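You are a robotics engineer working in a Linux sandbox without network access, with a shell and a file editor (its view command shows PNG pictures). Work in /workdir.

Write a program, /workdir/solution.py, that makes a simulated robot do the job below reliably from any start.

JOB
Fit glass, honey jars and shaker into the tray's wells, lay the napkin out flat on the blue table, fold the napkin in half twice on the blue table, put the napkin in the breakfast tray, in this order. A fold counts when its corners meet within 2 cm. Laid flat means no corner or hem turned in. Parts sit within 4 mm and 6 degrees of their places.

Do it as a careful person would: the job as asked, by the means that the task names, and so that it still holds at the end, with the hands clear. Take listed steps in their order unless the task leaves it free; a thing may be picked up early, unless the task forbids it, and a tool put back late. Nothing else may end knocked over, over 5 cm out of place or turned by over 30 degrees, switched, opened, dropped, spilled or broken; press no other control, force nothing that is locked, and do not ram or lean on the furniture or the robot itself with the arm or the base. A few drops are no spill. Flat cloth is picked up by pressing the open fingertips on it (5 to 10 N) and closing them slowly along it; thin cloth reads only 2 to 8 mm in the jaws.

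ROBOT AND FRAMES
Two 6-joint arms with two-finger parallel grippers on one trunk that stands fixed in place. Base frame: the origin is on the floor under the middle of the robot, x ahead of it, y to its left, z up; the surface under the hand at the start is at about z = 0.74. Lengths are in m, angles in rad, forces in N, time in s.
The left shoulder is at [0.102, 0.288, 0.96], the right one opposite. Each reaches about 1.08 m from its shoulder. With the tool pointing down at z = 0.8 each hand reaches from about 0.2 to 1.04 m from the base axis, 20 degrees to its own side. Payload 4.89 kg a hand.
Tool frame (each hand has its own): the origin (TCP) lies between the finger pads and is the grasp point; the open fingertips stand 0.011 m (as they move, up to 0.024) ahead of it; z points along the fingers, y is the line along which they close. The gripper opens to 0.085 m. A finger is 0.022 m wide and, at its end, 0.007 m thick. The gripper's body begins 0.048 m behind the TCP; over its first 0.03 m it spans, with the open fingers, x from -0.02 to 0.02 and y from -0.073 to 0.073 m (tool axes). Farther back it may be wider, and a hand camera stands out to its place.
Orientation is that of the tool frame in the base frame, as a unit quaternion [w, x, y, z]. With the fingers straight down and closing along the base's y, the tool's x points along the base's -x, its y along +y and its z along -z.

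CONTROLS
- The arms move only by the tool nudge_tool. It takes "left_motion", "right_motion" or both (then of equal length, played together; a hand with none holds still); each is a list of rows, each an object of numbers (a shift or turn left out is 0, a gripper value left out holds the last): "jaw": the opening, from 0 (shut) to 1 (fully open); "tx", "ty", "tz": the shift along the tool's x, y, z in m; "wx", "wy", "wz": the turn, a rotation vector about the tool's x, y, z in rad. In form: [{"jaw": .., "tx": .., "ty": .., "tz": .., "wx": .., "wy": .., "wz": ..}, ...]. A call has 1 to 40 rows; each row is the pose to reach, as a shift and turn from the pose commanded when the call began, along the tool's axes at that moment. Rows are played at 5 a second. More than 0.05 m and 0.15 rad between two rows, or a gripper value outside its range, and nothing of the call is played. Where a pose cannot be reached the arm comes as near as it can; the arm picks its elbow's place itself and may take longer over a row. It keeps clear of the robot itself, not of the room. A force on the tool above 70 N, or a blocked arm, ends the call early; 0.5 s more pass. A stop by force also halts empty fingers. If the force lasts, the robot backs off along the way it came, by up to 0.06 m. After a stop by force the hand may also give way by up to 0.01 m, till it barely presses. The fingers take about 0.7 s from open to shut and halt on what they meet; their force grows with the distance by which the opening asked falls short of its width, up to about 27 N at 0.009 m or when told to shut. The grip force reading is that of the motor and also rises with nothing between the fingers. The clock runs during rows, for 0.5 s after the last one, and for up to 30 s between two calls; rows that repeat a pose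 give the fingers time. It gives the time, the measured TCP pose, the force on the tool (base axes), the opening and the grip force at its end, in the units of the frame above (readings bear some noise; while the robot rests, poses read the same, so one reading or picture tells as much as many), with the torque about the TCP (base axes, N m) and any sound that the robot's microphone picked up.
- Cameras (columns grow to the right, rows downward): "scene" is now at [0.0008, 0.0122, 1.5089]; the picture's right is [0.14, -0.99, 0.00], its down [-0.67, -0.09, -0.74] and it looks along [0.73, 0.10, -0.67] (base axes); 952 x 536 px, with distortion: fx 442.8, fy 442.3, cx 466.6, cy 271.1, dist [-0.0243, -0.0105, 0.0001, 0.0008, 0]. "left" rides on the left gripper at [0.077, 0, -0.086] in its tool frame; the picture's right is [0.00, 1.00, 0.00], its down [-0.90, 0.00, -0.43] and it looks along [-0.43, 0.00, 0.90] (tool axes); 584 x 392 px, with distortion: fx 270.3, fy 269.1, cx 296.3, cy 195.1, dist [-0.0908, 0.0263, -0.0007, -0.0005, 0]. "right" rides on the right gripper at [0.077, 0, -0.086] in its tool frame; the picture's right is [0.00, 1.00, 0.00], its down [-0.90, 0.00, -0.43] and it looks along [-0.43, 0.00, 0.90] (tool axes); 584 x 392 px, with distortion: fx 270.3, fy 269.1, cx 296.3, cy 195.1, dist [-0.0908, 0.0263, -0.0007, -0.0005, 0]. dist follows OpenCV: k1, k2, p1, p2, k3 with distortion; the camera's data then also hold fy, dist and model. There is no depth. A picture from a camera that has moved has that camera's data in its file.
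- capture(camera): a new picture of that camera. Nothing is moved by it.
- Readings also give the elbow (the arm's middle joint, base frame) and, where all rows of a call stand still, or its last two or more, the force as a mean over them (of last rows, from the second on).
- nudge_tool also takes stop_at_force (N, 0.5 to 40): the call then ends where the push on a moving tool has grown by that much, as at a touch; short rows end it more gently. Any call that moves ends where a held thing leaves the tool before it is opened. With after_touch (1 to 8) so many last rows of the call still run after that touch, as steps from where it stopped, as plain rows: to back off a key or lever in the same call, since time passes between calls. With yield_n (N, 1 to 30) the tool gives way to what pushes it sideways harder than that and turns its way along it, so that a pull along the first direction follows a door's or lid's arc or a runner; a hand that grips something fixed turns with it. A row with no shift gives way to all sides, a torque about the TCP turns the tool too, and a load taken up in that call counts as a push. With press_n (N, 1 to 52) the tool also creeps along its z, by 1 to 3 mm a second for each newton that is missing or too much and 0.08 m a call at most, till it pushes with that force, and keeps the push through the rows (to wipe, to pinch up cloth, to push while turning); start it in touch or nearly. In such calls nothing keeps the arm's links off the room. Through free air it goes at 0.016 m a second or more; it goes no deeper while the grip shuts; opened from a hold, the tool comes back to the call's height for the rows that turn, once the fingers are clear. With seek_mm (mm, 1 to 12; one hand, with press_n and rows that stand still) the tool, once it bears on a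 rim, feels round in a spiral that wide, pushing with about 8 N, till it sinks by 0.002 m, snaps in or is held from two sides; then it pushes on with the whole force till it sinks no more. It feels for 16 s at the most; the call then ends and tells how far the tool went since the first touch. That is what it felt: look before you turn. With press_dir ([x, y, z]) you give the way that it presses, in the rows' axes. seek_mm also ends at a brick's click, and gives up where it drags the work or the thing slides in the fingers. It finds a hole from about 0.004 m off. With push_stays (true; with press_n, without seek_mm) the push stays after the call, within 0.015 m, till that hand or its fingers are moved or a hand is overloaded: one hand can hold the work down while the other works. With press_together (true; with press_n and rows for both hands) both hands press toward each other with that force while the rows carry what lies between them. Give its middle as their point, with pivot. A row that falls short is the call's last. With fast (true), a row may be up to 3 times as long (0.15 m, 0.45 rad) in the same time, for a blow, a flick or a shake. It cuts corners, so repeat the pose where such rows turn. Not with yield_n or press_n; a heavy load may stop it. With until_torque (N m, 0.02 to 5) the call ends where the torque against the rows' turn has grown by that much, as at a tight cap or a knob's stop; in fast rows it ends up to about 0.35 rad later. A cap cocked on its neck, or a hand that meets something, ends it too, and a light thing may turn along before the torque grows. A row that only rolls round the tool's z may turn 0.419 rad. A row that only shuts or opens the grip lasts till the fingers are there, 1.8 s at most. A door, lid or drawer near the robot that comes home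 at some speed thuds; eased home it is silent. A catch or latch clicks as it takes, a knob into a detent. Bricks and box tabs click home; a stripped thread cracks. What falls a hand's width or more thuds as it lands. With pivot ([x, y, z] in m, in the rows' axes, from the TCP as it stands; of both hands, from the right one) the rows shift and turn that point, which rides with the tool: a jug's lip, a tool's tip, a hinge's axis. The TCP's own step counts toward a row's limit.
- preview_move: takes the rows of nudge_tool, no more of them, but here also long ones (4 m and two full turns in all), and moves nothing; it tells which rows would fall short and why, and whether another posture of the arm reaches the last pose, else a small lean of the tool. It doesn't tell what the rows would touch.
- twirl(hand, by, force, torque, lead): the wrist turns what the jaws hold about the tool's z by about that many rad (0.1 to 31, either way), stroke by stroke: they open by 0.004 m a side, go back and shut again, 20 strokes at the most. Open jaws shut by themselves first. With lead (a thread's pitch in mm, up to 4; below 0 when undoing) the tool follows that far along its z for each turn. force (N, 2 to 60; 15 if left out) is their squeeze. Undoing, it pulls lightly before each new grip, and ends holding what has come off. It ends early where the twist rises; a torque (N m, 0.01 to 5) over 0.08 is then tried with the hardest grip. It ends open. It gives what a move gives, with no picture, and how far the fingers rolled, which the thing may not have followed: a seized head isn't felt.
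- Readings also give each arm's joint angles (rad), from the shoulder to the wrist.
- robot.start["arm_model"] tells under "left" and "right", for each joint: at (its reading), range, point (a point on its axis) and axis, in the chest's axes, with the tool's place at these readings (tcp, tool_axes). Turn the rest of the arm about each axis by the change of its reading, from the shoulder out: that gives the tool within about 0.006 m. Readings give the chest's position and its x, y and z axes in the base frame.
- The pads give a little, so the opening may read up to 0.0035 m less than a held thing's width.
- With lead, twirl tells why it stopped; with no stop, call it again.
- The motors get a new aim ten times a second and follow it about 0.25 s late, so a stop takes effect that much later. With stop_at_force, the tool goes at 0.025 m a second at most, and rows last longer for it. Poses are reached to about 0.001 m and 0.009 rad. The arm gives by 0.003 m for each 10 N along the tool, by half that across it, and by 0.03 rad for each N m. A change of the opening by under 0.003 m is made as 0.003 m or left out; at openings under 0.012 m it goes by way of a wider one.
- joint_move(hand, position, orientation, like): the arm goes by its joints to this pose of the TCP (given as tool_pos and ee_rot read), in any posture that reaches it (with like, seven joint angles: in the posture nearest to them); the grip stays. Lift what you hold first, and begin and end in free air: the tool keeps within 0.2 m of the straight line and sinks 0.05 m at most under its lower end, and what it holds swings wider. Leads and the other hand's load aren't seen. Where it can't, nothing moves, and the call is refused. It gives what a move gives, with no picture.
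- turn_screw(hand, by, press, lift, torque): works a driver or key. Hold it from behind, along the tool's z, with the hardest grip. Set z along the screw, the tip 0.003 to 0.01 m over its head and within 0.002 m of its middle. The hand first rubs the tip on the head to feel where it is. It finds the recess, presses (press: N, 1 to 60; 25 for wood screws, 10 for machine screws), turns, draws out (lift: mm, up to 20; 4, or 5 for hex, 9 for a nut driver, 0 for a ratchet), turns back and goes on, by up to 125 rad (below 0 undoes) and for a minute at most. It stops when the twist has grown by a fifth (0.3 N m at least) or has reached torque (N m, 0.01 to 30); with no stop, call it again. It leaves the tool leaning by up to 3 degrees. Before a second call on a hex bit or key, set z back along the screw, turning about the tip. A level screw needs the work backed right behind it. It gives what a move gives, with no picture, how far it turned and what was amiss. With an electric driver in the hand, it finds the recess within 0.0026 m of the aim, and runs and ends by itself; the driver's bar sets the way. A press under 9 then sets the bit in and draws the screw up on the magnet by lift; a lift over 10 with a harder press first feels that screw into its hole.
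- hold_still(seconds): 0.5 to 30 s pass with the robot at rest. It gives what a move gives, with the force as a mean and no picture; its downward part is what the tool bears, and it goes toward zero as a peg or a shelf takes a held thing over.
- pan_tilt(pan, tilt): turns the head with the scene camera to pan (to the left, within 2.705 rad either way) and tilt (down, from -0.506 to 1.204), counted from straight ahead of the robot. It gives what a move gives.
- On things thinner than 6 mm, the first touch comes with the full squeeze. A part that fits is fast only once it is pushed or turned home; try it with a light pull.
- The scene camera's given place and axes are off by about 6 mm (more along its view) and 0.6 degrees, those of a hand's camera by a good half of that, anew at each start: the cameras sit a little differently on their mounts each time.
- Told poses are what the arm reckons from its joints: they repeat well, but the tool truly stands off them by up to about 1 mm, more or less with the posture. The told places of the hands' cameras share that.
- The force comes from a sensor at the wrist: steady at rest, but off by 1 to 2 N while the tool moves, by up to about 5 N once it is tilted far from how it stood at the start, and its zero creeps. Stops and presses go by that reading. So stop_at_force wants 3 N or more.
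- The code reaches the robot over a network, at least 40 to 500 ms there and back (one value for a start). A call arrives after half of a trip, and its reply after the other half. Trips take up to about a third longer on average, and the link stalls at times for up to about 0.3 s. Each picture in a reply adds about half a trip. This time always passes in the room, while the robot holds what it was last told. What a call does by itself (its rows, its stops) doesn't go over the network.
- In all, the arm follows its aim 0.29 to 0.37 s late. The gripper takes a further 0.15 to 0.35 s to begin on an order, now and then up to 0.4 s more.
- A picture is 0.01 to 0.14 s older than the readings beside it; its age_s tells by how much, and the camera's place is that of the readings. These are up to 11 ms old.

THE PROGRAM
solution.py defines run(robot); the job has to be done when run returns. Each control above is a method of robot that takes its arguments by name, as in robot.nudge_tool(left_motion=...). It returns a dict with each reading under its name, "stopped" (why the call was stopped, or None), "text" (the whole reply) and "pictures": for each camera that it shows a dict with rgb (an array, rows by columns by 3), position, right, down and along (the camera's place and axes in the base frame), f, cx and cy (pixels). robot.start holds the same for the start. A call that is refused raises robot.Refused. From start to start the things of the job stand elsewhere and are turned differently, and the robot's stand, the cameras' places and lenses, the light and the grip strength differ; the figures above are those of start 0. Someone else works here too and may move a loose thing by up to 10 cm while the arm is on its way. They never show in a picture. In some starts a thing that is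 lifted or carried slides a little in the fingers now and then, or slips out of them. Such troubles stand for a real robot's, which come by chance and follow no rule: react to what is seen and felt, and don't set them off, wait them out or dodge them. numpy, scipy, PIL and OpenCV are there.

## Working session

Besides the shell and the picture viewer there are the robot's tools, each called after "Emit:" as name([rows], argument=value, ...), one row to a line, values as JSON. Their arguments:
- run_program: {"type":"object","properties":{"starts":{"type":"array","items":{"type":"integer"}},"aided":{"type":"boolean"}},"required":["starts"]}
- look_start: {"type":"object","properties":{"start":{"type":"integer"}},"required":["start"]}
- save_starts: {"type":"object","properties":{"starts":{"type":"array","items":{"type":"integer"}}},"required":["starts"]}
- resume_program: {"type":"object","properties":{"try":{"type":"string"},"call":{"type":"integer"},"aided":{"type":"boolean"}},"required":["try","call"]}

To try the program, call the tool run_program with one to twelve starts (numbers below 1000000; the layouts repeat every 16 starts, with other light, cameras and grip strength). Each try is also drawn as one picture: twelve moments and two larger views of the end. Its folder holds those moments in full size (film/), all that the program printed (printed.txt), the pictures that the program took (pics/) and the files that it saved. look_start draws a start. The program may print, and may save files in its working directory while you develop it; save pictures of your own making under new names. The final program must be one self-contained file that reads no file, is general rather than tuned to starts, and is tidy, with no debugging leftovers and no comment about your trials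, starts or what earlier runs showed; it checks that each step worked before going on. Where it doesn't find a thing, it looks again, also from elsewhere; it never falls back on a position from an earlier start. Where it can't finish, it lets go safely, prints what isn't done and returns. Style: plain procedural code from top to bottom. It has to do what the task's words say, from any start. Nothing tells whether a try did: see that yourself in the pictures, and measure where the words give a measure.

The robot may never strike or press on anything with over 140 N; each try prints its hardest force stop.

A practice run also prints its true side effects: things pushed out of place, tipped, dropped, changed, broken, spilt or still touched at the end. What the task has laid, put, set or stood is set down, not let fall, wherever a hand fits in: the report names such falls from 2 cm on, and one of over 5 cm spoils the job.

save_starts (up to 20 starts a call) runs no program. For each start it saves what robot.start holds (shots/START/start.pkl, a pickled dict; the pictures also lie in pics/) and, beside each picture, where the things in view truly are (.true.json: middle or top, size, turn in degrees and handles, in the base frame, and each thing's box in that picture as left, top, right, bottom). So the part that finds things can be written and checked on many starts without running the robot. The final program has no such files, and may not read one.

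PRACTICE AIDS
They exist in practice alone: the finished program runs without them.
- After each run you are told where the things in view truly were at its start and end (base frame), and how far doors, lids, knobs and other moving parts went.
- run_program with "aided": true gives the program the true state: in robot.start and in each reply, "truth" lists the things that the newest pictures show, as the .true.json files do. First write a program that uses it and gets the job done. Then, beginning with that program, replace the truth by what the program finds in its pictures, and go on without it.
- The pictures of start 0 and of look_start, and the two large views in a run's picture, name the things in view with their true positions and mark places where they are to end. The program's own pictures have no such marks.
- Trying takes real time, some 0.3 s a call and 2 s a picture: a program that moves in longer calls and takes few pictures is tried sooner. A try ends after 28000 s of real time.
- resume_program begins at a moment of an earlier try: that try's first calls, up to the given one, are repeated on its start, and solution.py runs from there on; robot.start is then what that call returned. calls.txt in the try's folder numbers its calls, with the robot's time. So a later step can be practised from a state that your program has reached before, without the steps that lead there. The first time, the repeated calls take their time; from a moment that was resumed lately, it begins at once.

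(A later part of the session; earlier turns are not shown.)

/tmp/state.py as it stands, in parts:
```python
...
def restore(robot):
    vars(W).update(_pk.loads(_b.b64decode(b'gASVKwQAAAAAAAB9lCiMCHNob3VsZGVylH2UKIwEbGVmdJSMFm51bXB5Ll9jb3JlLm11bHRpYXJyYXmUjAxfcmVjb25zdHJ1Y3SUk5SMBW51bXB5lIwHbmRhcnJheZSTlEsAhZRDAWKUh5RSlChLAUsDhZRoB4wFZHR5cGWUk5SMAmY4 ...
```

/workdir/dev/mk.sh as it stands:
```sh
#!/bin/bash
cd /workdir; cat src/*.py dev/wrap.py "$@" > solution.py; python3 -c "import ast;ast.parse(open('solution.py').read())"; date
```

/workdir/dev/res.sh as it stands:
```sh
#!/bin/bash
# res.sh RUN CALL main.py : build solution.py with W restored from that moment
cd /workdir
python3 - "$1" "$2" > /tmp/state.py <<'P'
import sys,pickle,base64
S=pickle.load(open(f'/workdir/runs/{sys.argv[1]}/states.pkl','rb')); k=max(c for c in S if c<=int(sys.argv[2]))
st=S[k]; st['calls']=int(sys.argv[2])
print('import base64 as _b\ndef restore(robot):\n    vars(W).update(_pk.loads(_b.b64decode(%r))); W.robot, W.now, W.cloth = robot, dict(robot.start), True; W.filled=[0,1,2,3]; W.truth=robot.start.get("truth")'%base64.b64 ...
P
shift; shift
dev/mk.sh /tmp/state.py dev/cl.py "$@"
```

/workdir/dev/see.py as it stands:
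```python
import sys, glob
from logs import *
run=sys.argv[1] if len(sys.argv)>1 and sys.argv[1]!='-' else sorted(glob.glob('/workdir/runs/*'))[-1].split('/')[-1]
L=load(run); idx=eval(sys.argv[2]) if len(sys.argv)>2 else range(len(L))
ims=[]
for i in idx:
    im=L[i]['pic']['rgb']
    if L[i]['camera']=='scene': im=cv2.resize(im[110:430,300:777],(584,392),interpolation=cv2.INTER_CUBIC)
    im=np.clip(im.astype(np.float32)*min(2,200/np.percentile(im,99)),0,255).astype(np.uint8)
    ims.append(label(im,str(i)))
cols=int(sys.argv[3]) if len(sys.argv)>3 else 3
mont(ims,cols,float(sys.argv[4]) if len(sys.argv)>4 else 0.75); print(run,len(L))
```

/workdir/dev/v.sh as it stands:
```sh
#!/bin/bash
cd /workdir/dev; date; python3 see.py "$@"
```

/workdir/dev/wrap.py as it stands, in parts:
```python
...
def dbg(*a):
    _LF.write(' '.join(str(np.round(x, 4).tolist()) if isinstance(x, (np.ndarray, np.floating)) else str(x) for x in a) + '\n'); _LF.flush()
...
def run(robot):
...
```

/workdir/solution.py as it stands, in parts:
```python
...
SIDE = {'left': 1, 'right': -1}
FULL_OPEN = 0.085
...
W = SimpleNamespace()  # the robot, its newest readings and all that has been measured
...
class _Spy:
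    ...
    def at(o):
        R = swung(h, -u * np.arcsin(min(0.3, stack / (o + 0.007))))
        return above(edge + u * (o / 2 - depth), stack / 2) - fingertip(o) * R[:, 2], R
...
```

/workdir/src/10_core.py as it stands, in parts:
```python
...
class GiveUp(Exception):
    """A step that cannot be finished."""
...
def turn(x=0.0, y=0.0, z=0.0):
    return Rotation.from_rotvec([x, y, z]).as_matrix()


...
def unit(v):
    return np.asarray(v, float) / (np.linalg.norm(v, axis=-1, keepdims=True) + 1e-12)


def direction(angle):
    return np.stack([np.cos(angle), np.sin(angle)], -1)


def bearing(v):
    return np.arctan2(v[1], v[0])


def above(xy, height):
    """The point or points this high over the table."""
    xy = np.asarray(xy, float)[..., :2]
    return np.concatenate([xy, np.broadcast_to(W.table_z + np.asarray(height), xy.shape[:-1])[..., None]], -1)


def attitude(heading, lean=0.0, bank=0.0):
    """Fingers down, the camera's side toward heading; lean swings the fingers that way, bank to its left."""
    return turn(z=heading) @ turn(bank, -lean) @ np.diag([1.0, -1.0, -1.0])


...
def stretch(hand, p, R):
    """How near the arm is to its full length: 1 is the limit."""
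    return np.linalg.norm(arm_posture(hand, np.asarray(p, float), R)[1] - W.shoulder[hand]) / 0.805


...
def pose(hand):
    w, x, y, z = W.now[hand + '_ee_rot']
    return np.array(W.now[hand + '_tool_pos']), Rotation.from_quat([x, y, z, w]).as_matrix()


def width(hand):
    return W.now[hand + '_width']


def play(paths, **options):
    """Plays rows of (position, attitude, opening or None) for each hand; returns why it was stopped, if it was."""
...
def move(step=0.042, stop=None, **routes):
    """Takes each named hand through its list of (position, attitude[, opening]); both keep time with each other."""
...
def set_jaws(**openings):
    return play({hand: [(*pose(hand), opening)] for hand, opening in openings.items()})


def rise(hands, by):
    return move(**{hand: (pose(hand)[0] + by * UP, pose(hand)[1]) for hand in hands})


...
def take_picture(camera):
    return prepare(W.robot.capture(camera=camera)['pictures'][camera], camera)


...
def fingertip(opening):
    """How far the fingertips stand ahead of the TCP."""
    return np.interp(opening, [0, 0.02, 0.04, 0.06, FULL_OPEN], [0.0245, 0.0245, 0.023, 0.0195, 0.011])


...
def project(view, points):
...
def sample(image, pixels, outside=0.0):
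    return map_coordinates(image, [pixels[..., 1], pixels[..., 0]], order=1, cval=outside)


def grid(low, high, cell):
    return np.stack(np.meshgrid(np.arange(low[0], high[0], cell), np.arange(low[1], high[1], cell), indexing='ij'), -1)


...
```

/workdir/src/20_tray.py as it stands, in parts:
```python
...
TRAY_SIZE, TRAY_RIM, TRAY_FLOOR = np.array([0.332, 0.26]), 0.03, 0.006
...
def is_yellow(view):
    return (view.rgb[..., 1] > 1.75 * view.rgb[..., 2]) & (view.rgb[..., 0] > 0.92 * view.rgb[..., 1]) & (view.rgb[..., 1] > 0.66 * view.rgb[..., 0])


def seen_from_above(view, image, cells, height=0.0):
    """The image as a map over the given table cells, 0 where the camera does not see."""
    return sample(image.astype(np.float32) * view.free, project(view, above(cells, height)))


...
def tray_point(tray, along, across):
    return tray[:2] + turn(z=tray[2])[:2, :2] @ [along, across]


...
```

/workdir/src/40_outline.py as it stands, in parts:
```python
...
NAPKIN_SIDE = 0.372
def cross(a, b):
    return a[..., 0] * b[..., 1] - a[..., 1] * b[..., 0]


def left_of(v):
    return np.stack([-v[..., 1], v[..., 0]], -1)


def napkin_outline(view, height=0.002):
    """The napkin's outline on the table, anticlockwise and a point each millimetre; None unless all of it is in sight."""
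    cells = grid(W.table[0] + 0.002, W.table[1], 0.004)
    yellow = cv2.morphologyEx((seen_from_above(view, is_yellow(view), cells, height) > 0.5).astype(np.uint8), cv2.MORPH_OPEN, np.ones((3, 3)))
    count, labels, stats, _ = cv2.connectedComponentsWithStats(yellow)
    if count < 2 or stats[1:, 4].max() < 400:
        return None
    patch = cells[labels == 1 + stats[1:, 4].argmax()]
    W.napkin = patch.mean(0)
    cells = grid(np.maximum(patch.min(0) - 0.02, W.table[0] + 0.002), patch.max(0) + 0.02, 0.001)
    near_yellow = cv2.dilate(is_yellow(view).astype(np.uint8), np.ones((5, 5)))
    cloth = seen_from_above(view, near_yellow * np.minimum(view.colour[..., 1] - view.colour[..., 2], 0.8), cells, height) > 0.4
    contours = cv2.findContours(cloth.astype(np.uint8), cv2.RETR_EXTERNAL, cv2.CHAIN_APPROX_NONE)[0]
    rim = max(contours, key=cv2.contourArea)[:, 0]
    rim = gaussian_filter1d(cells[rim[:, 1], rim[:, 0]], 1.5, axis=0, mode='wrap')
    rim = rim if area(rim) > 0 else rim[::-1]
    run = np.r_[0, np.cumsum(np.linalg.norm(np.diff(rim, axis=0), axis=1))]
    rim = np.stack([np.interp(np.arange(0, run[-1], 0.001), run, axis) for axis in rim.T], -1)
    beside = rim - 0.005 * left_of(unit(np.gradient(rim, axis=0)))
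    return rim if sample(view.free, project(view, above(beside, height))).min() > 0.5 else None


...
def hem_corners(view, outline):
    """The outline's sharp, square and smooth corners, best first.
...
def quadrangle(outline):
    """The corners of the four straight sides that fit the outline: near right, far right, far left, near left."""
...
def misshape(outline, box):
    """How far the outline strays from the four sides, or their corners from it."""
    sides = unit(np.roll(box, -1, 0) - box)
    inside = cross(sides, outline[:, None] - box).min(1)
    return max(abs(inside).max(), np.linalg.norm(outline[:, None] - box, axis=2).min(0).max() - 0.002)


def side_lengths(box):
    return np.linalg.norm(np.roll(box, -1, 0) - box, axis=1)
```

```bash
cd /workdir; python3 - <<'E'
s=open('src/40_outline.py').read()
s=s.replace('''a point each millimetre; None unless all of it is in sight."""''','''a point each millimetre; None if it is not seen."""''')
s=s.replace('''    rim = np.stack([np.interp(np.arange(0, run[-1], 0.001), run, axis) for axis in rim.T], -1)
    beside = rim - 0.005 * left_of(unit(np.gradient(rim, axis=0)))
    return rim if sample(view.free, project(view, above(beside, height))).min() > 0.5 else None
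''','''    return np.stack([np.interp(np.arange(0, run[-1], 0.001), run, axis) for axis in rim.T], -1)


def widened(outline, by):
    return outline - by * left_of(unit(np.gradient(outline, axis=0)))


def in_sight(view, points):
    return sample(view.free, project(view, above(points, 0.002))) > 0.99


def still_there(view, outline):
    """Whether the picture agrees with an outline that was seen before."""
    inside, outside = widened(outline, -0.008), widened(outline, 0.008)
    agrees = seen_from_above(view, is_yellow(view), inside) > seen_from_above(view, is_yellow(view), outside)
    seen = in_sight(view, inside) & in_sight(view, outside)
    return agrees[seen].sum() >= 0.75 * seen.sum()


def measure_front_edge(view):
    """Corrects the table's near edge from a picture taken over the table."""
    cells = grid(W.table[0] + [-0.03, 0.05], [W.table[0, 0] + 0.07, W.table[1, 1] - 0.05], 0.001)
    blue = seen_from_above(view, view.warmth < 0, cells) > 0.5
    columns = in_sight(view, cells).all(0) & blue[-20:].all(0) & ~blue[0]
    if view.at[0] > W.table[0, 0] + 0.04 and columns.sum() > 100:
        W.table[0, 0] = np.median(cells[blue.argmax(0), 0, 0][columns])
''')
open('src/40_outline.py','w').write(s)
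E
cat > src/50_handling.py <<'E'


# ---------------------------------------------------------------- handling cloth

PLY = 0.00105  # what one thickness of the napkin reads in the jaws


def swung(heading, swing=(0.0, 0.0)):
    """The attitude with this heading whose fingers are swung from the vertical by a vector in the table's plane."""
    return attitude(heading, direction(heading) @ swing, direction(heading + np.pi / 2) @ swing)


def tips_at(xy, height, R, opening=0.0):
    """The tool pose that has the point between the fingertips this high over xy."""
    return above(xy, height) - fingertip(opening) * R[:, 2], R


def tips_over(xy, height, R, opening):
    """The tool pose and opening that have the lowest edge of the fingertips this high over xy."""
    lowest = 0.011 * abs(R[2, 0]) + (opening / 2 + 0.004) * abs(R[2, 1])
    return *tips_at(xy, height + lowest, R, opening), opening


def come_down(spots, opening, heights=(0.06, 0.02, 0.005)):
    return move(**{hand: [tips_over(xy, height, R, opening) for height in heights] for hand, (xy, R) in spots.items()})


def press(hands, force, openings, shifts=None):
    """Presses the fingertips down while they go through the openings and, if given, the shifts along the table."""
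    shifts = np.zeros((len(openings), 2)) if shifts is None else shifts
    down = unit(sum(-pose(hand)[1][2] for hand in hands))
    return play({hand: [(pose(hand)[0] + np.r_[shift, 0], pose(hand)[1], opening) for shift, opening in zip(shifts, openings)]
                 for hand in hands}, press_n=force, press_dir=list(map(float, down)))


def pinch(spots, opening, force=7):
    """Presses the open fingertips on the cloth and closes them slowly."""
    come_down(spots, opening)
    press(spots, force, [opening] * 3 + list(np.arange(opening - 0.004, 0.003, -0.004)) + [0.0, 0.0])


def undo_pinch(hands, opening):
    """Smooths the pinched cloth out again."""
    press(hands, 5, list(np.linspace(0.01, opening, 5)) + [opening])
    rise(hands, 0.06)


def holds_cloth(hands, least=0.5):
    return all(width(hand) > least * PLY for hand in hands)


def slide_cloth(spots, opening, shift):
    """Draws the cloth along the table under the fingertips."""
    come_down(spots, opening, (0.12, 0.04, 0.008))
    parts = np.r_[0, 0, np.linspace(0, 1, 3 + int(np.linalg.norm(shift) / 0.014)), 1]
    press(spots, 4, [None] * len(parts), parts[:, None] * shift)
    rise(spots, 0.08)


def carry_between_hands(start, pivot, stations, step=0.03):
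    """Moves both pinches as one, through stations of (place of the pivot, turn, height, forward swing of the fingers)."""
    routes = {}
    for hand, (p, R) in start.items():
        tip = p + fingertip(0) * R[:, 2] - above(pivot, 0.0)
        routes[hand] = [tips_at(xy + (turn(z=angle) @ tip)[:2], height + tip[2], turn(y=-swing) @ turn(z=angle) @ R)
                        for xy, angle, height, swing in stations]
    return move(step=step, **routes)


def release_cloth(hands, opening):
    set_jaws(**{hand: opening for hand in hands})
    move(**{hand: [(pose(hand)[0] - 0.03 * pose(hand)[1][:, 2], pose(hand)[1]), (above(pose(hand)[0], 0.13), pose(hand)[1])] for hand in hands})
E
cat > src/60_napkin.py <<'E'


# ---------------------------------------------------------------- the napkin

def bench(x, y=0.0):
    """A place on the free part of the table: x from its near edge, y from the middle between the tray and its far side."""
    return np.array([W.table[0, 0] + x, (W.table[0, 1] + W.tray[1] - TRAY_SIZE[1] / 2) / 2 + y])


def look_at_napkin(height=0.38):
    """Takes the right hand away and looks down on the whole napkin; returns the picture and the outline."""
    for attempt, shift in enumerate(((0, 0), (0, 0), (0.07, 0.1), (-0.05, -0.1))):
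        if attempt == 1:
            napkin_outline(take_picture('scene'))
        p, R = above(W.napkin + shift - [0.17 * height, 0], 0.38 if attempt else height), attitude(np.pi, 0.1)
        while stretch('left', p, R) > 0.99:
            p[:2] -= 0.01 * unit(p[:2] - W.shoulder['left'][:2])
        move(left=(p, R, FULL_OPEN), right=(above([0.55, -0.45], 0.3), attitude(np.pi), FULL_OPEN))
        view = take_picture('left')
        measure_front_edge(view)
        outline = napkin_outline(view)
        if outline is not None and in_sight(view, widened(outline, 0.005)).all():
            return view, outline
    raise GiveUp('the napkin was not found')


def has_shape(outline, depth, breadth, tolerance):
    """Whether the outline is a clean rectangle with these parts of the napkin's side."""
    box = quadrangle(outline)
    excess = side_lengths(box) - NAPKIN_SIDE * np.array([depth, breadth, depth, breadth])
    dbg('shape', box.ravel(), excess, 'mis %.4f' % misshape(outline, box))
    return misshape(outline, box) < tolerance and abs(excess).max() < tolerance + 0.004


def corner_pair(corners):
    """The corners for the left and the right hand, such that the napkin lies beyond the hem between them."""
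    pairs = []
    for a in corners:
        for b in corners:
            span = np.linalg.norm(b.tip - a.tip)
            if (0.12 < span < NAPKIN_SIDE + 0.02 and b.tip[1] - a.tip[1] < 0.1 * span and cross(b.tip - a.tip, W.napkin - a.tip) > 0
                    and a.back[0] > -0.5 and b.ahead[0] > -0.5):
                pairs.append((a.flaw + b.flaw - 8 * span - 2 * (a.tip[1] - b.tip[1]) / span, a, b))
    return min(pairs, key=lambda pair: pair[0])[1:] if pairs else None


def corner_grip(hand, corner, diagonal, opening):
    """Where to pinch a corner, with which attitude, and that attitude's heading once the held hem runs along y."""
    hem, body = (corner.ahead, corner.back)[::SIDE[hand]]
    xy = corner.tip + (0.014 * (hem + body) if diagonal else (opening / 2 + 0.008) * hem + 0.013 * body)
    heading = np.pi - SIDE[hand] * np.pi / 4 * diagonal
    for swing in np.arange(0.0, 0.7, 0.1):
        R = swung(heading + bearing(body), swing * unit(xy - W.shoulder[hand][:2]))
        if stretch(hand, *tips_at(xy, 0.1, R)) < 0.99:
            break
    return xy, R, heading


def take_corner(hand, corner):
    """Pinches up a corner and nothing else; returns the heading for spreading it, or None."""
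    for diagonal, opening in V.corner[hand]:
        xy, R, _ = corner_grip(hand, corner, diagonal, opening)
        move(**{hand: (*tips_at(corner.tip, 0.09, R), FULL_OPEN)})
        view = take_picture(hand)
        outline = napkin_outline(view)
        seen = [] if outline is None else [c for c in hem_corners(view, outline)
                                           if np.linalg.norm(c.tip - corner.tip) < 0.025 and c.ahead @ corner.ahead > 0.85]
        dbg('corner', hand, corner.tip, [(c.tip.round(4), c.ahead.round(2), c.parts.round(1)) for c in seen])
        if not seen:
            return None
        corner = seen[0]
        xy, R, heading = corner_grip(hand, corner, diagonal, opening)
        pinch({hand: (xy, R)}, opening)
        if 1.7 * PLY < width(hand) < 3 * PLY:
            return heading
        undo_pinch([hand], opening)
    return None


def spread_by_corners(left_corner, right_corner):
    """Lets the napkin hang from two corners and lays it down toward the robot, its last part over the table's edge."""
    corners, headings = {'left': left_corner, 'right': right_corner}, {}
    move(**{hand: (*tips_at(c.tip + [0, 0.04 * SIDE[hand]], 0.16, corner_grip(hand, c, False, 0.0)[1]), FULL_OPEN) for hand, c in corners.items()})
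    for hand in ('right', 'left'):
        headings[hand] = take_corner(hand, corners[hand])
        if headings[hand] is None:
            return release_cloth(SIDE, 0.04)

    def carry(*stations):
        move(step=0.03, **{hand: [tips_at(bench(x, SIDE[hand] * half), height, swung(headings[hand], (swing, 0)))
                                  for x, half, height, swing in stations] for hand in SIDE})

    rise(SIDE, 0.12)
    carry((0.2, 0.13, 0.385, 0.3), (0.26, 0.155, 0.39, 0.5), (0.4, 0.16, 0.39, 0.9))
    take_picture('scene')
    if holds_cloth(SIDE):
        carry((0.35, 0.16, 0.34, 0.75), (0.15, 0.16, 0.147, 0.45), (0.06, 0.16, 0.037, 0.3), (0.02, 0.16, 0.027, 0.3), (-0.08, 0.16, 0.017, 0.3))
    else:
        carry((0.3, 0.16, 0.39, 0.6), (0.06, 0.16, 0.03, 0.3))
    release_cloth(SIDE, 0.04)


def draw_onto_table(outline):
    """Draws a napkin that hangs over the near edge back onto the table by its far corners."""
    far = {hand: outline[(outline @ [1, SIDE[hand]]).argmax()] for hand in SIDE}
    middle = (far['left'] + far['right']) / 2
    shift = bench(NAPKIN_SIDE + 0.025) - middle
    slide_cloth({hand: (xy + [-0.03, -0.04 * SIDE[hand]], attitude(np.pi, -0.45)) for hand, xy in far.items()}, 0.03, shift)
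    W.napkin = middle + shift - [NAPKIN_SIDE / 2, 0]


def lay_flat():
    for _ in range(8):
        view, outline = look_at_napkin()
        if has_shape(outline, 1, 1, 0.012):
            return outline
        if outline[:, 0].min() < W.table[0, 0] + 0.006:
            draw_onto_table(outline)
            continue
        pair = corner_pair(hem_corners(view, outline))
        if pair is None:
            raise GiveUp('no corners')
        spread_by_corners(*pair)
        W.napkin = bench(0.18)
    raise GiveUp('the napkin is not laid flat')


def fold(outline, layers):
    """Lifts the napkin by both ends of its middle line and lays it down doubled; returns whether it was taken up."""
    near_right, far_right, far_left, near_left = quadrangle(outline)
    if layers == 1:
        ends, leans, opening = ((near_left + far_left) / 2, (near_right + far_right) / 2), (0.0, 0.0), 0.05
        insets, force = (0.013, 0.013), 7
    else:
        ends, leans, opening = ((far_left + far_right) / 2, (near_left + near_right) / 2), (-0.1, -0.55), V.w2
        insets, force = V.insets, V.f2
    along = unit(ends[0] - ends[1])
    heading = bearing(along)
    spots = {'left': (ends[0] - insets[0] * along, attitude(heading + np.pi * (layers - 1), leans[0])),
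             'right': (ends[1] + insets[1] * along, attitude(heading + np.pi, leans[1]))}
    move(**{hand: (*tips_at(xy + [0, 0.08 * SIDE[hand] * (layers - 1)], 0.14, R), FULL_OPEN) for hand, (xy, R) in spots.items()})
    if not still_there(take_picture('left'), outline):
        return False
    if V.together[layers - 1]:
        pinch(spots, opening, force)
    else:
        for hand in SIDE:
            pinch({hand: spots[hand]}, opening, force)
    print('pinch', layers, width('left'), width('right'), end='; ')
    take_picture('left'); take_picture('right')
    if not all(1.6 * layers * PLY < width(hand) < (2 * layers + 1) * PLY for hand in SIDE):
        undo_pinch(SIDE, opening)
        return False
    start, middle, angle = {hand: pose(hand) for hand in SIDE}, (ends[0] + ends[1]) / 2, np.pi / 2 - heading
    carry_between_hands(start, middle, [(middle, 0, 0.185, 0), (middle + [0.03, 0], angle, 0.19, 0.2), (bench(0.315, 0.03), angle, 0.185, 0.55)])
    take_picture('scene')
    carry_between_hands(start, middle, [(bench(0.115, 0.03), angle, 0.025, 0.6), (bench(0.07, 0.03), angle, 0.008, 0.6)], 0.02)
    release_cloth(SIDE, 0.013)
    W.napkin = bench(0.15, 0.03)
    return True


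def take_by_the_fold(outline):
    """Draws the folded edge a little over the table's edge and takes all layers by their faces."""
    near_right, _, _, near_left = quadrangle(outline)
    middle, inward = (near_right + near_left) / 2, left_of(unit(near_right - near_left))
    overhang = np.array([W.table[0, 0] - 0.03, middle[1]])
    slide_cloth({'left': (middle + 0.047 * inward, attitude(np.pi))}, 0.06, overhang - middle)
    take_picture('left')
    R = swung(V.face_heading, (1.45, 0))
    move(left=[(*tips_at(overhang - [0.06, 0], 0.07, swung(V.face_heading, (0.9, 0))), 0.07),
               tips_at(overhang - [0.03, 0], 0.004, R)])
    take_picture('left')
    move(left=tips_at(overhang + [0.024, 0], 0.004, R), step=0.02)
    set_jaws(left=0.0)
    take_picture('left')
    print('face', width('left'), end='; ')
    return overhang


def lay_in_tray(overhang):
    """Carries the hanging napkin over the tray's left rim and lays it down across the open floor."""
    across = direction(W.tray[2] + np.pi / 2)

    def station(y, height, swing):
        return tips_at(tray_point(W.tray, -0.038, y), height, swung(np.pi + W.tray[2], swing * across))

    move(step=0.03, left=[tips_at(overhang + [0.05, 0], 0.07, swung(V.face_heading, (0.9, 0))),
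                          tips_at(overhang + [0.13, 0], 0.21, swung(V.face_heading, (0.1, 0))), station(-0.2, 0.22, 0), station(0.15, 0.22, 0.1)])
    take_picture('scene')
    move(step=0.02, left=[station(0.14, 0.175, 0.2), station(-0.025, 0.045, 0.6), station(-0.06, 0.022, 0.6)])
    take_picture('left')
    release_cloth(['left'], 0.016)
    move(left=(above(tray_point(W.tray, -0.08, 0), 0.26), attitude(np.pi, 0.1), FULL_OPEN))
    take_picture('left')
E
cat > dev/cl.py <<'E'
V = SimpleNamespace(corner={'left': [(False, 0.044), (False, 0.05), (True, 0.03)], 'right': [(True, 0.026), (False, 0.044), (False, 0.05)]},
                    w2=0.06, insets=(0.02, 0.018), f2=8, together=(True, True), face_heading=1.5 * np.pi)
def truth_napkin():
    return [t for t in W.truth or [] if t['name'] == 'napkin'][0]
def gaps(tag=''):
    try:
        t = truth_napkin(); c = np.array(t['own_corners'])[:, :2]
        print(tag, W.calls, 'gap %.3f' % max(np.linalg.norm(c[i] - c[j]) for i in range(4) for j in range(i)), np.round((c - c.mean(0)) * 1000).astype(int).tolist(), 'top', t['top_z'], end='; ')
    except IndexError: pass
E
cat > dev/c6.py <<'E'
def _main(robot):
    restore(robot); W.napkin = np.array([0.75, -0.02])
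    view, outline = look_at_napkin(); print(W.table[0], has_shape(outline, 0.5, 1, 0.012))
    fold(outline, 2)
    view, outline = look_at_napkin(0.25); print(has_shape(outline, 0.5, 0.5, 0.012)); gaps('fold2')
    lay_in_tray(take_by_the_fold(outline)); gaps('tray')
E
dev/res.sh 025_start0 145 dev/c6.py; sed -n '143,147p' runs/025_start0/calls.txt | cut -c1-150
```

```text
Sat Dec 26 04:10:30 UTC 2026
143 238.6 s nudge_tool
144 239.7 s nudge_tool
145 243.0 s nudge_tool
146 243.1 s capture
147 246.4 s nudge_tool
```

Emit:
resume_program(try="025_start0", call=145, aided=true)

```text
start 0: the program ran to its end; ended at 309 s after 32 calls; force stops 0; side effects: none; picture: runs/028_start0/film.png
truly, at the start (base frame, m): breakfast tray middle [0.878, 0.423, 0.755], turned -180.0 degrees; juice glass middle [0.939, 0.218, 0.783], turned -108.0 degrees; honey jar middle [0.807, 0.239, 0.77], turned -107.0 degrees; honey jar middle [0.906, 0.116, 0.77], turned -121.0 degrees; salt shaker middle [0.81, 0.12, 0.773], turned -73.0 degrees; napkin middle [0.823, -0.12, 0.759], its own corners [[0.855, -0.084, 0.74], [0.915, -0.179, 0.743], [0.846, -0.227, 0.741], [0.706, -0.003, 0.742]], 25% lying open; blue table top [0.89, 0.1, 0.74], turned 0.0 degrees; breakfast tray top [0.84, 0.423, 0.746], turned -180.0 degrees; back right burner knob middle [0.522, 0.836, 0.869], turned to 0.0 degrees (shut 0.0, open 180.0)
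truly, at the end (base frame, m): breakfast tray middle [0.878, 0.423, 0.755], turned -180.0 degrees; juice glass middle [1.0, 0.337, 0.789], turned -103.0 degrees; honey jar middle [0.999, 0.404, 0.776], turned -153.0 degrees; honey jar middle [0.999, 0.466, 0.776], turned -52.0 degrees; salt shaker middle [0.999, 0.52, 0.779], turned -15.0 degrees; napkin middle [0.835, 0.43, 0.757], its own corners [[0.925, 0.514, 0.748], [0.833, 0.454, 0.747], [0.896, 0.518, 0.748], [0.917, 0.522, 0.748]], 23% lying open; blue table top [0.89, 0.1, 0.74], turned 0.0 degrees; breakfast tray top [0.84, 0.423, 0.746], turned -180.0 degrees
truly, parts that move: back right burner knob turns from 0 (shut) to 180 (open) degrees: 0 at the start, 0 to 0 on the way, 0 at the end
[ 0.599 -0.375] True
pinch 2 0.0048 0.0036; False
fold2 160 gap 0.047 [[-14, 7], [-7, 9], [25, -19], [-6, 3]] top 0.762; face 0.0036; tray 177 gap 0.110 [[32, 12], [-60, -48], [3, 16], [24, 20]] top 0.784;
```

```bash
cd /workdir; cut -c1-230 runs/028_start0/dev.txt | grep -v "^\[.*nudge.*rise" | tail -32; dev/v.sh 028_start0 "range(2,11)" 3 0.75
```

```text
[147] PIC 0 left look_at_napkin napkin open 0.5 top 0.745 corners [[0.839, 0.169, 0.742], [0.837, -0.206, 0.744], [0.836, -0.21, 0.741], [0.836, 0.168, 0.741]]
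shape [0.6498, -0.2052, 0.835, -0.2088, 0.84, 0.1677, 0.6534, 0.1678] [-0.0007, 0.0045, 0.0006, 0.001] mis 0.0021
[148] nudge 10 fold t 249.2  l [0.8141, 0.06, 0.9036] w 0.0852 r [0.6554, -0.0984, 0.8988] w 0.0852 
[149] PIC 1 left fold napkin open 0.5 top 0.745 corners [[0.839, 0.169, 0.742], [0.837, -0.206, 0.744], [0.836, -0.21, 0.741], [0.836, 0.168, 0.741]]
[150] nudge 5 come_down t 251.1  l [0.8156, -0.02, 0.7658] w 0.0603 r [0.6594, -0.0185, 0.7679] w 0.06 
[151] nudge 19 press t 262.2 {'press_n': 8, 'press_dir': [0.3188844688551499, -0.0014926779460632243, 0.9477924179030406]} l [0.8156, -0.0198, 0.7669] w 0.0048 r [0.6611, -0.0188, 0.7678] w 0.0036 
[152] PIC 2 left fold napkin open 0.43 top 0.757 corners [[0.84, 0.14, 0.742], [0.836, -0.177, 0.744], [0.832, -0.189, 0.741], [0.837, 0.14, 0.741]]
[153] PIC 3 right fold napkin open 0.43 top 0.757 corners [[0.84, 0.14, 0.742], [0.836, -0.177, 0.744], [0.832, -0.189, 0.741], [0.837, 0.14, 0.741]]
[154] nudge 24 carry_between_hands t 268.0  l [0.9011, 0.0584, 0.9444] w 0.0045 r [0.9038, -0.0956, 0.9417] w 0.0033 
[155] PIC 4 scene fold napkin open 0.05 top 0.935 corners [[0.917, 0.085, 0.766], [0.938, 0.086, 0.769], [0.908, 0.055, 0.742], [0.917, 0.081, 0.762]]
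[156] nudge 16 carry_between_hands t 272.1  l [0.6552, 0.0599, 0.7703] w 0.0045 r [0.6583, -0.0937, 0.7718] w 0.0033 
[157] nudge 1 set_jaws t 273.4  l [0.6553, 0.0598, 0.7702] w 0.0132 r [0.6584, -0.0938, 0.7718] w 0.0132 
[158] nudge 3 release_cloth t 274.8  l [0.6542, 0.0605, 0.8695] w 0.0132 r [0.6582, -0.0935, 0.8694] w 0.0132 
[159] nudge 14 look_at_napkin t 278.2  l [0.7055, -0.0119, 0.9897] w 0.0852 r [0.5509, -0.4512, 1.0392] w 0.0852 
[160] PIC 5 left look_at_napkin napkin open 0.26 top 0.762 corners [[0.821, 0.085, 0.741], [0.828, 0.087, 0.743], [0.86, 0.059, 0.741], [0.829, 0.081, 0.741]]
shape [0.6526, -0.1008, 0.8326, -0.1076, 0.8632, 0.0781, 0.6516, 0.0887] [-0.006, 0.0022, 0.0258, 0.0036] mis 0.0199
[161] nudge 6 come_down t 280.4  l [0.6993, -0.0056, 0.7682] w 0.0603 
[162] nudge 11 press t 283.3 {'press_n': 4, 'press_dir': [-0.008007807812604486, -0.003983904386290743, 0.9999600009589769]} l [0.6162, -0.0053, 0.7611] w 0.0609 
[164] PIC 6 left take_by_the_fold napkin open 0.26 top 0.758 corners [[0.743, 0.083, 0.741], [0.749, 0.085, 0.743], [0.782, 0.057, 0.741], [0.751, 0.08, 0.741]]
[165] nudge 17 take_by_the_fold t 288.6  l [0.5148, -0.0063, 0.747] w 0.0705 
[166] PIC 7 left take_by_the_fold napkin open 0.26 top 0.758 corners [[0.743, 0.083, 0.741], [0.749, 0.085, 0.743], [0.782, 0.057, 0.741], [0.751, 0.08, 0.741]]
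[167] nudge 3 take_by_the_fold t 290.1  l [0.5692, -0.006, 0.7469] w 0.0705 
[168] nudge 1 set_jaws t 292.0  l [0.5692, -0.0059, 0.747] w 0.0036 
[169] PIC 8 left take_by_the_fold napkin open 0.26 top 0.759 corners [[0.743, 0.083, 0.741], [0.75, 0.085, 0.743], [0.782, 0.057, 0.741], [0.751, 0.08, 0.741]]
[170] nudge 34 lay_in_tray t 299.7  l [0.8393, 0.5689, 0.9845] w 0.0033 
[171] PIC 9 scene lay_in_tray napkin open 0.08 top 0.975 corners [[0.903, 0.592, 0.799], [0.904, 0.545, 0.793], [0.892, 0.543, 0.76], [0.898, 0.582, 0.791]]
[172] nudge 17 lay_in_tray t 304.0  l [0.8406, 0.3477, 0.7821] w 0.0033 
[173] PIC 10 left lay_in_tray napkin open 0.23 top 0.789 corners [[0.924, 0.513, 0.748], [0.833, 0.454, 0.747], [0.894, 0.517, 0.749], [0.915, 0.522, 0.749]]
[174] nudge 1 set_jaws t 305.4  l [0.8406, 0.3478, 0.7822] w 0.0165 
[175] nudge 3 release_cloth t 306.7  l [0.8408, 0.3483, 0.8691] w 0.0165 
[176] nudge 5 lay_in_tray t 308.4  l [0.7986, 0.4225, 1.0006] w 0.0849 
[177] PIC 11 left lay_in_tray napkin open 0.23 top 0.784 corners [[0.925, 0.514, 0.748], [0.833, 0.454, 0.747], [0.896, 0.518, 0.748], [0.917, 0.522, 0.748]]
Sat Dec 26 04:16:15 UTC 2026
028_start0 12
```

View /workdir/v/a.png

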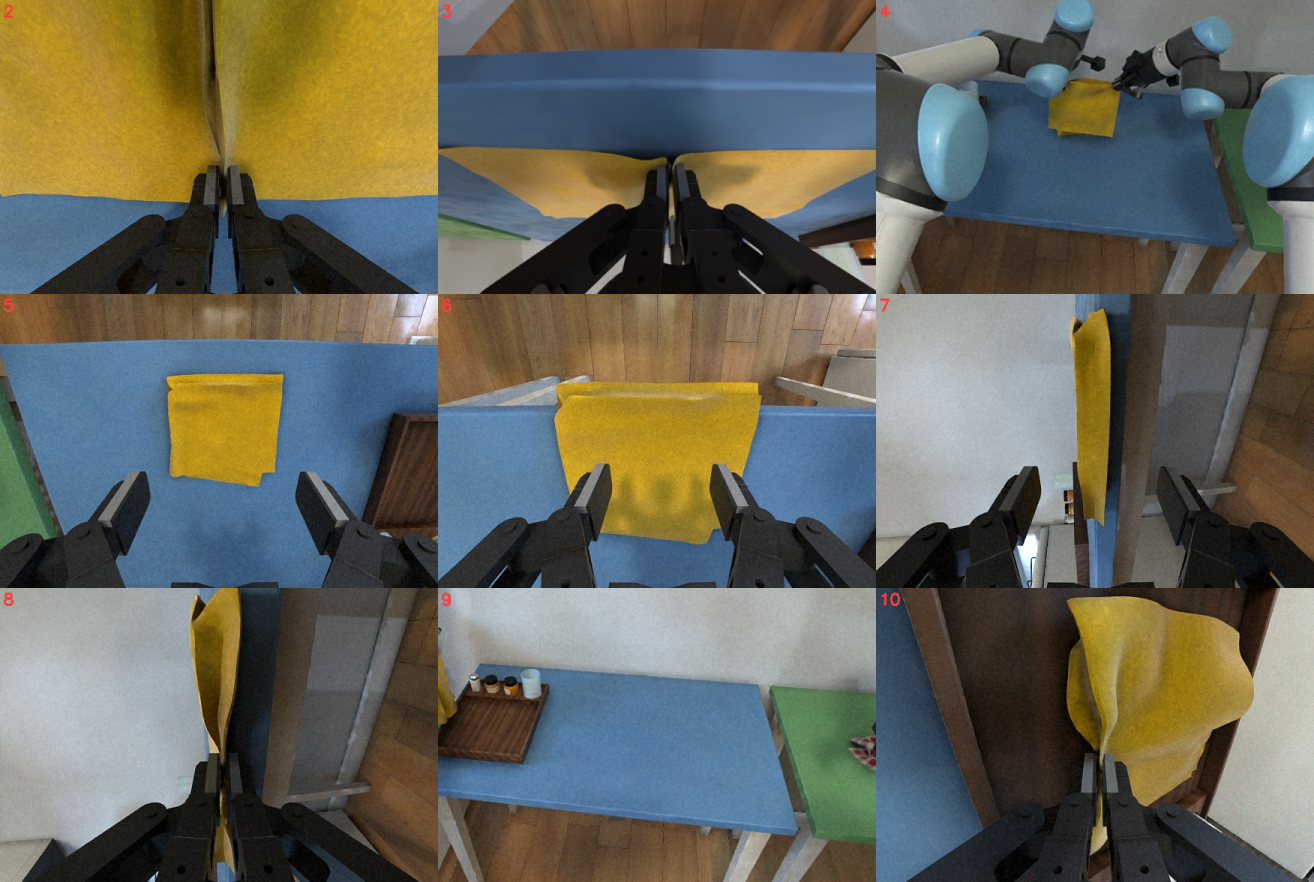

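```bash
cd /workdir; python3 - <<'E'
s=open('src/60_napkin.py').read()
s=s.replace('''        for hand in SIDE:
            pinch({hand: spots[hand]}, opening, force)
''','''        pinch({'right': spots['right']}, opening, force)
        rise(['right'], V.seed); take_picture('left')
        pinch({'left': spots['left']}, V.wl, force)
        rise(['right'], -V.seed)
''')
s=s.replace('''station(-0.2, 0.22, 0), station(0.15, 0.22, 0.1)])''','''station(-0.2, 0.22, 0), station(0.18, 0.22, 0.2)])''')
s=s.replace('''[station(0.14, 0.175, 0.2), station(-0.025, 0.045, 0.6)''','''[station(0.18, 0.16, 0.3), station(0.06, 0.135, 0.5), station(-0.035, 0.05, 0.6)''')
open('src/60_napkin.py','w').write(s)
E
cat > dev/c6.py <<'E'
def _main(robot):
    restore(robot); W.napkin = np.array([0.75, -0.02]); V.together = (True, False); V.seed = 0.02; V.w2 = 0.05; V.wl = 0.05
    view, outline = look_at_napkin(); print(W.table[0], has_shape(outline, 0.5, 1, 0.012))
    fold(outline, 2)
    view, outline = look_at_napkin(0.25); print(has_shape(outline, 0.5, 0.5, 0.012)); gaps('fold2')
    if has_shape(outline, 0.5, 0.5, 0.012): lay_in_tray(take_by_the_fold(outline)); gaps('tray')
E
dev/res.sh 025_start0 145 dev/c6.py
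```

```text
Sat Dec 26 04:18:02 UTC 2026
```

Emit:
resume_program(try="025_start0", call=145, aided=true)

```text
start 0: the program ran to its end; ended at 286 s after 20 calls; force stops 0; side effects: none; picture: runs/029_start0/film.png
truly, at the start (base frame, m): breakfast tray middle [0.878, 0.423, 0.755], turned -180.0 degrees; juice glass middle [0.939, 0.218, 0.783], turned -108.0 degrees; honey jar middle [0.807, 0.239, 0.77], turned -107.0 degrees; honey jar middle [0.906, 0.116, 0.77], turned -121.0 degrees; salt shaker middle [0.81, 0.12, 0.773], turned -73.0 degrees; napkin middle [0.823, -0.12, 0.759], its own corners [[0.855, -0.084, 0.74], [0.915, -0.179, 0.743], [0.846, -0.227, 0.741], [0.706, -0.003, 0.742]], 25% lying open; blue table top [0.89, 0.1, 0.74], turned 0.0 degrees; breakfast tray top [0.84, 0.423, 0.746], turned -180.0 degrees; back right burner knob middle [0.522, 0.836, 0.869], turned to 0.0 degrees (shut 0.0, open 180.0)
truly, at the end (base frame, m): breakfast tray middle [0.878, 0.423, 0.755], turned -180.0 degrees; juice glass middle [1.0, 0.337, 0.789], turned -103.0 degrees; honey jar middle [0.999, 0.404, 0.776], turned -153.0 degrees; honey jar middle [0.999, 0.466, 0.776], turned -52.0 degrees; salt shaker middle [0.999, 0.52, 0.779], turned -15.0 degrees; napkin middle [0.75, -0.02, 0.742], its own corners [[0.85, 0.154, 0.742], [0.837, -0.199, 0.744], [0.836, -0.203, 0.741], [0.841, 0.161, 0.741]], 50% lying open; blue table top [0.89, 0.1, 0.74], turned 0.0 degrees; breakfast tray top [0.84, 0.423, 0.746], turned -180.0 degrees
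truly, parts that move: back right burner knob turns from 0 (shut) to 180 (open) degrees: 0 at the start, 0 to 0 on the way, 0 at the end
[ 0.599 -0.375] True
pinch 2 0.006 0.0015; False
fold2 165 gap 0.364 [[9, 176], [-4, -177], [-5, -181], [0, 183]] top 0.755;
```

```bash
cd /workdir; cat > dev/p.sh <<'E'
#!/bin/bash
cd /workdir; r=${1:-$(ls runs | tail -1)}; grep -E "PIC|shape|corner|Error|GIVE" runs/$r/dev.txt | sed -E 's/napkin open//; s/corners//; s/, /,/g; s/0\././g' | cut -c1-170 | tail -${2:-30}
E
chmod +x dev/p.sh; dev/p.sh; dev/v.sh - "range(2,min(14,len(L)))" 4 0.6
```

```text
[147] PIC 0 left look_at_napkin  .5 top .745  [[.839,.169,.742],[.837,-.206,.744],[.836,-.21,.741],[.836,.168,.741]]
shape [.6497,-.2056,.8349,-.2088,.8401,.1678,.6534,.1677] [-.0007,.0046,.0007,.0013] mis .0024
[149] PIC 1 left fold  .5 top .745  [[.839,.169,.742],[.837,-.206,.744],[.836,-.21,.741],[.836,.168,.741]]
[153] PIC 2 left fold  .48 top .775  [[.817,.166,.742],[.812,-.205,.744],[.811,-.209,.741],[.815,.165,.741]]
[157] PIC 3 left fold  .45 top .769  [[.853,.134,.742],[.837,-.183,.744],[.836,-.188,.741],[.844,.142,.741]]
[158] PIC 4 right fold  .45 top .769  [[.853,.134,.742],[.837,-.183,.744],[.836,-.188,.741],[.844,.142,.741]]
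[162] PIC 5 left look_at_napkin  .5 top .755  [[.85,.154,.742],[.837,-.199,.744],[.836,-.203,.741],[.841,.161,.741]]
[163] PIC 6 scene look_at_napkin  .5 top .755  [[.85,.154,.742],[.837,-.199,.744],[.836,-.203,.741],[.841,.161,.741]]
[165] PIC 7 left look_at_napkin  .5 top .755  [[.85,.154,.742],[.837,-.199,.744],[.836,-.203,.741],[.841,.161,.741]]
shape [.6461,-.2018,.83,-.2027,.8477,.1584,.6632,.1667] [-.0021,.1756,-.0013,.1829] mis .0051
shape [.6461,-.2018,.83,-.2027,.8477,.1584,.6632,.1667] [-.0021,.1756,-.0013,.1829] mis .0051
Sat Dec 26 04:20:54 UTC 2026
029_start0 8
```

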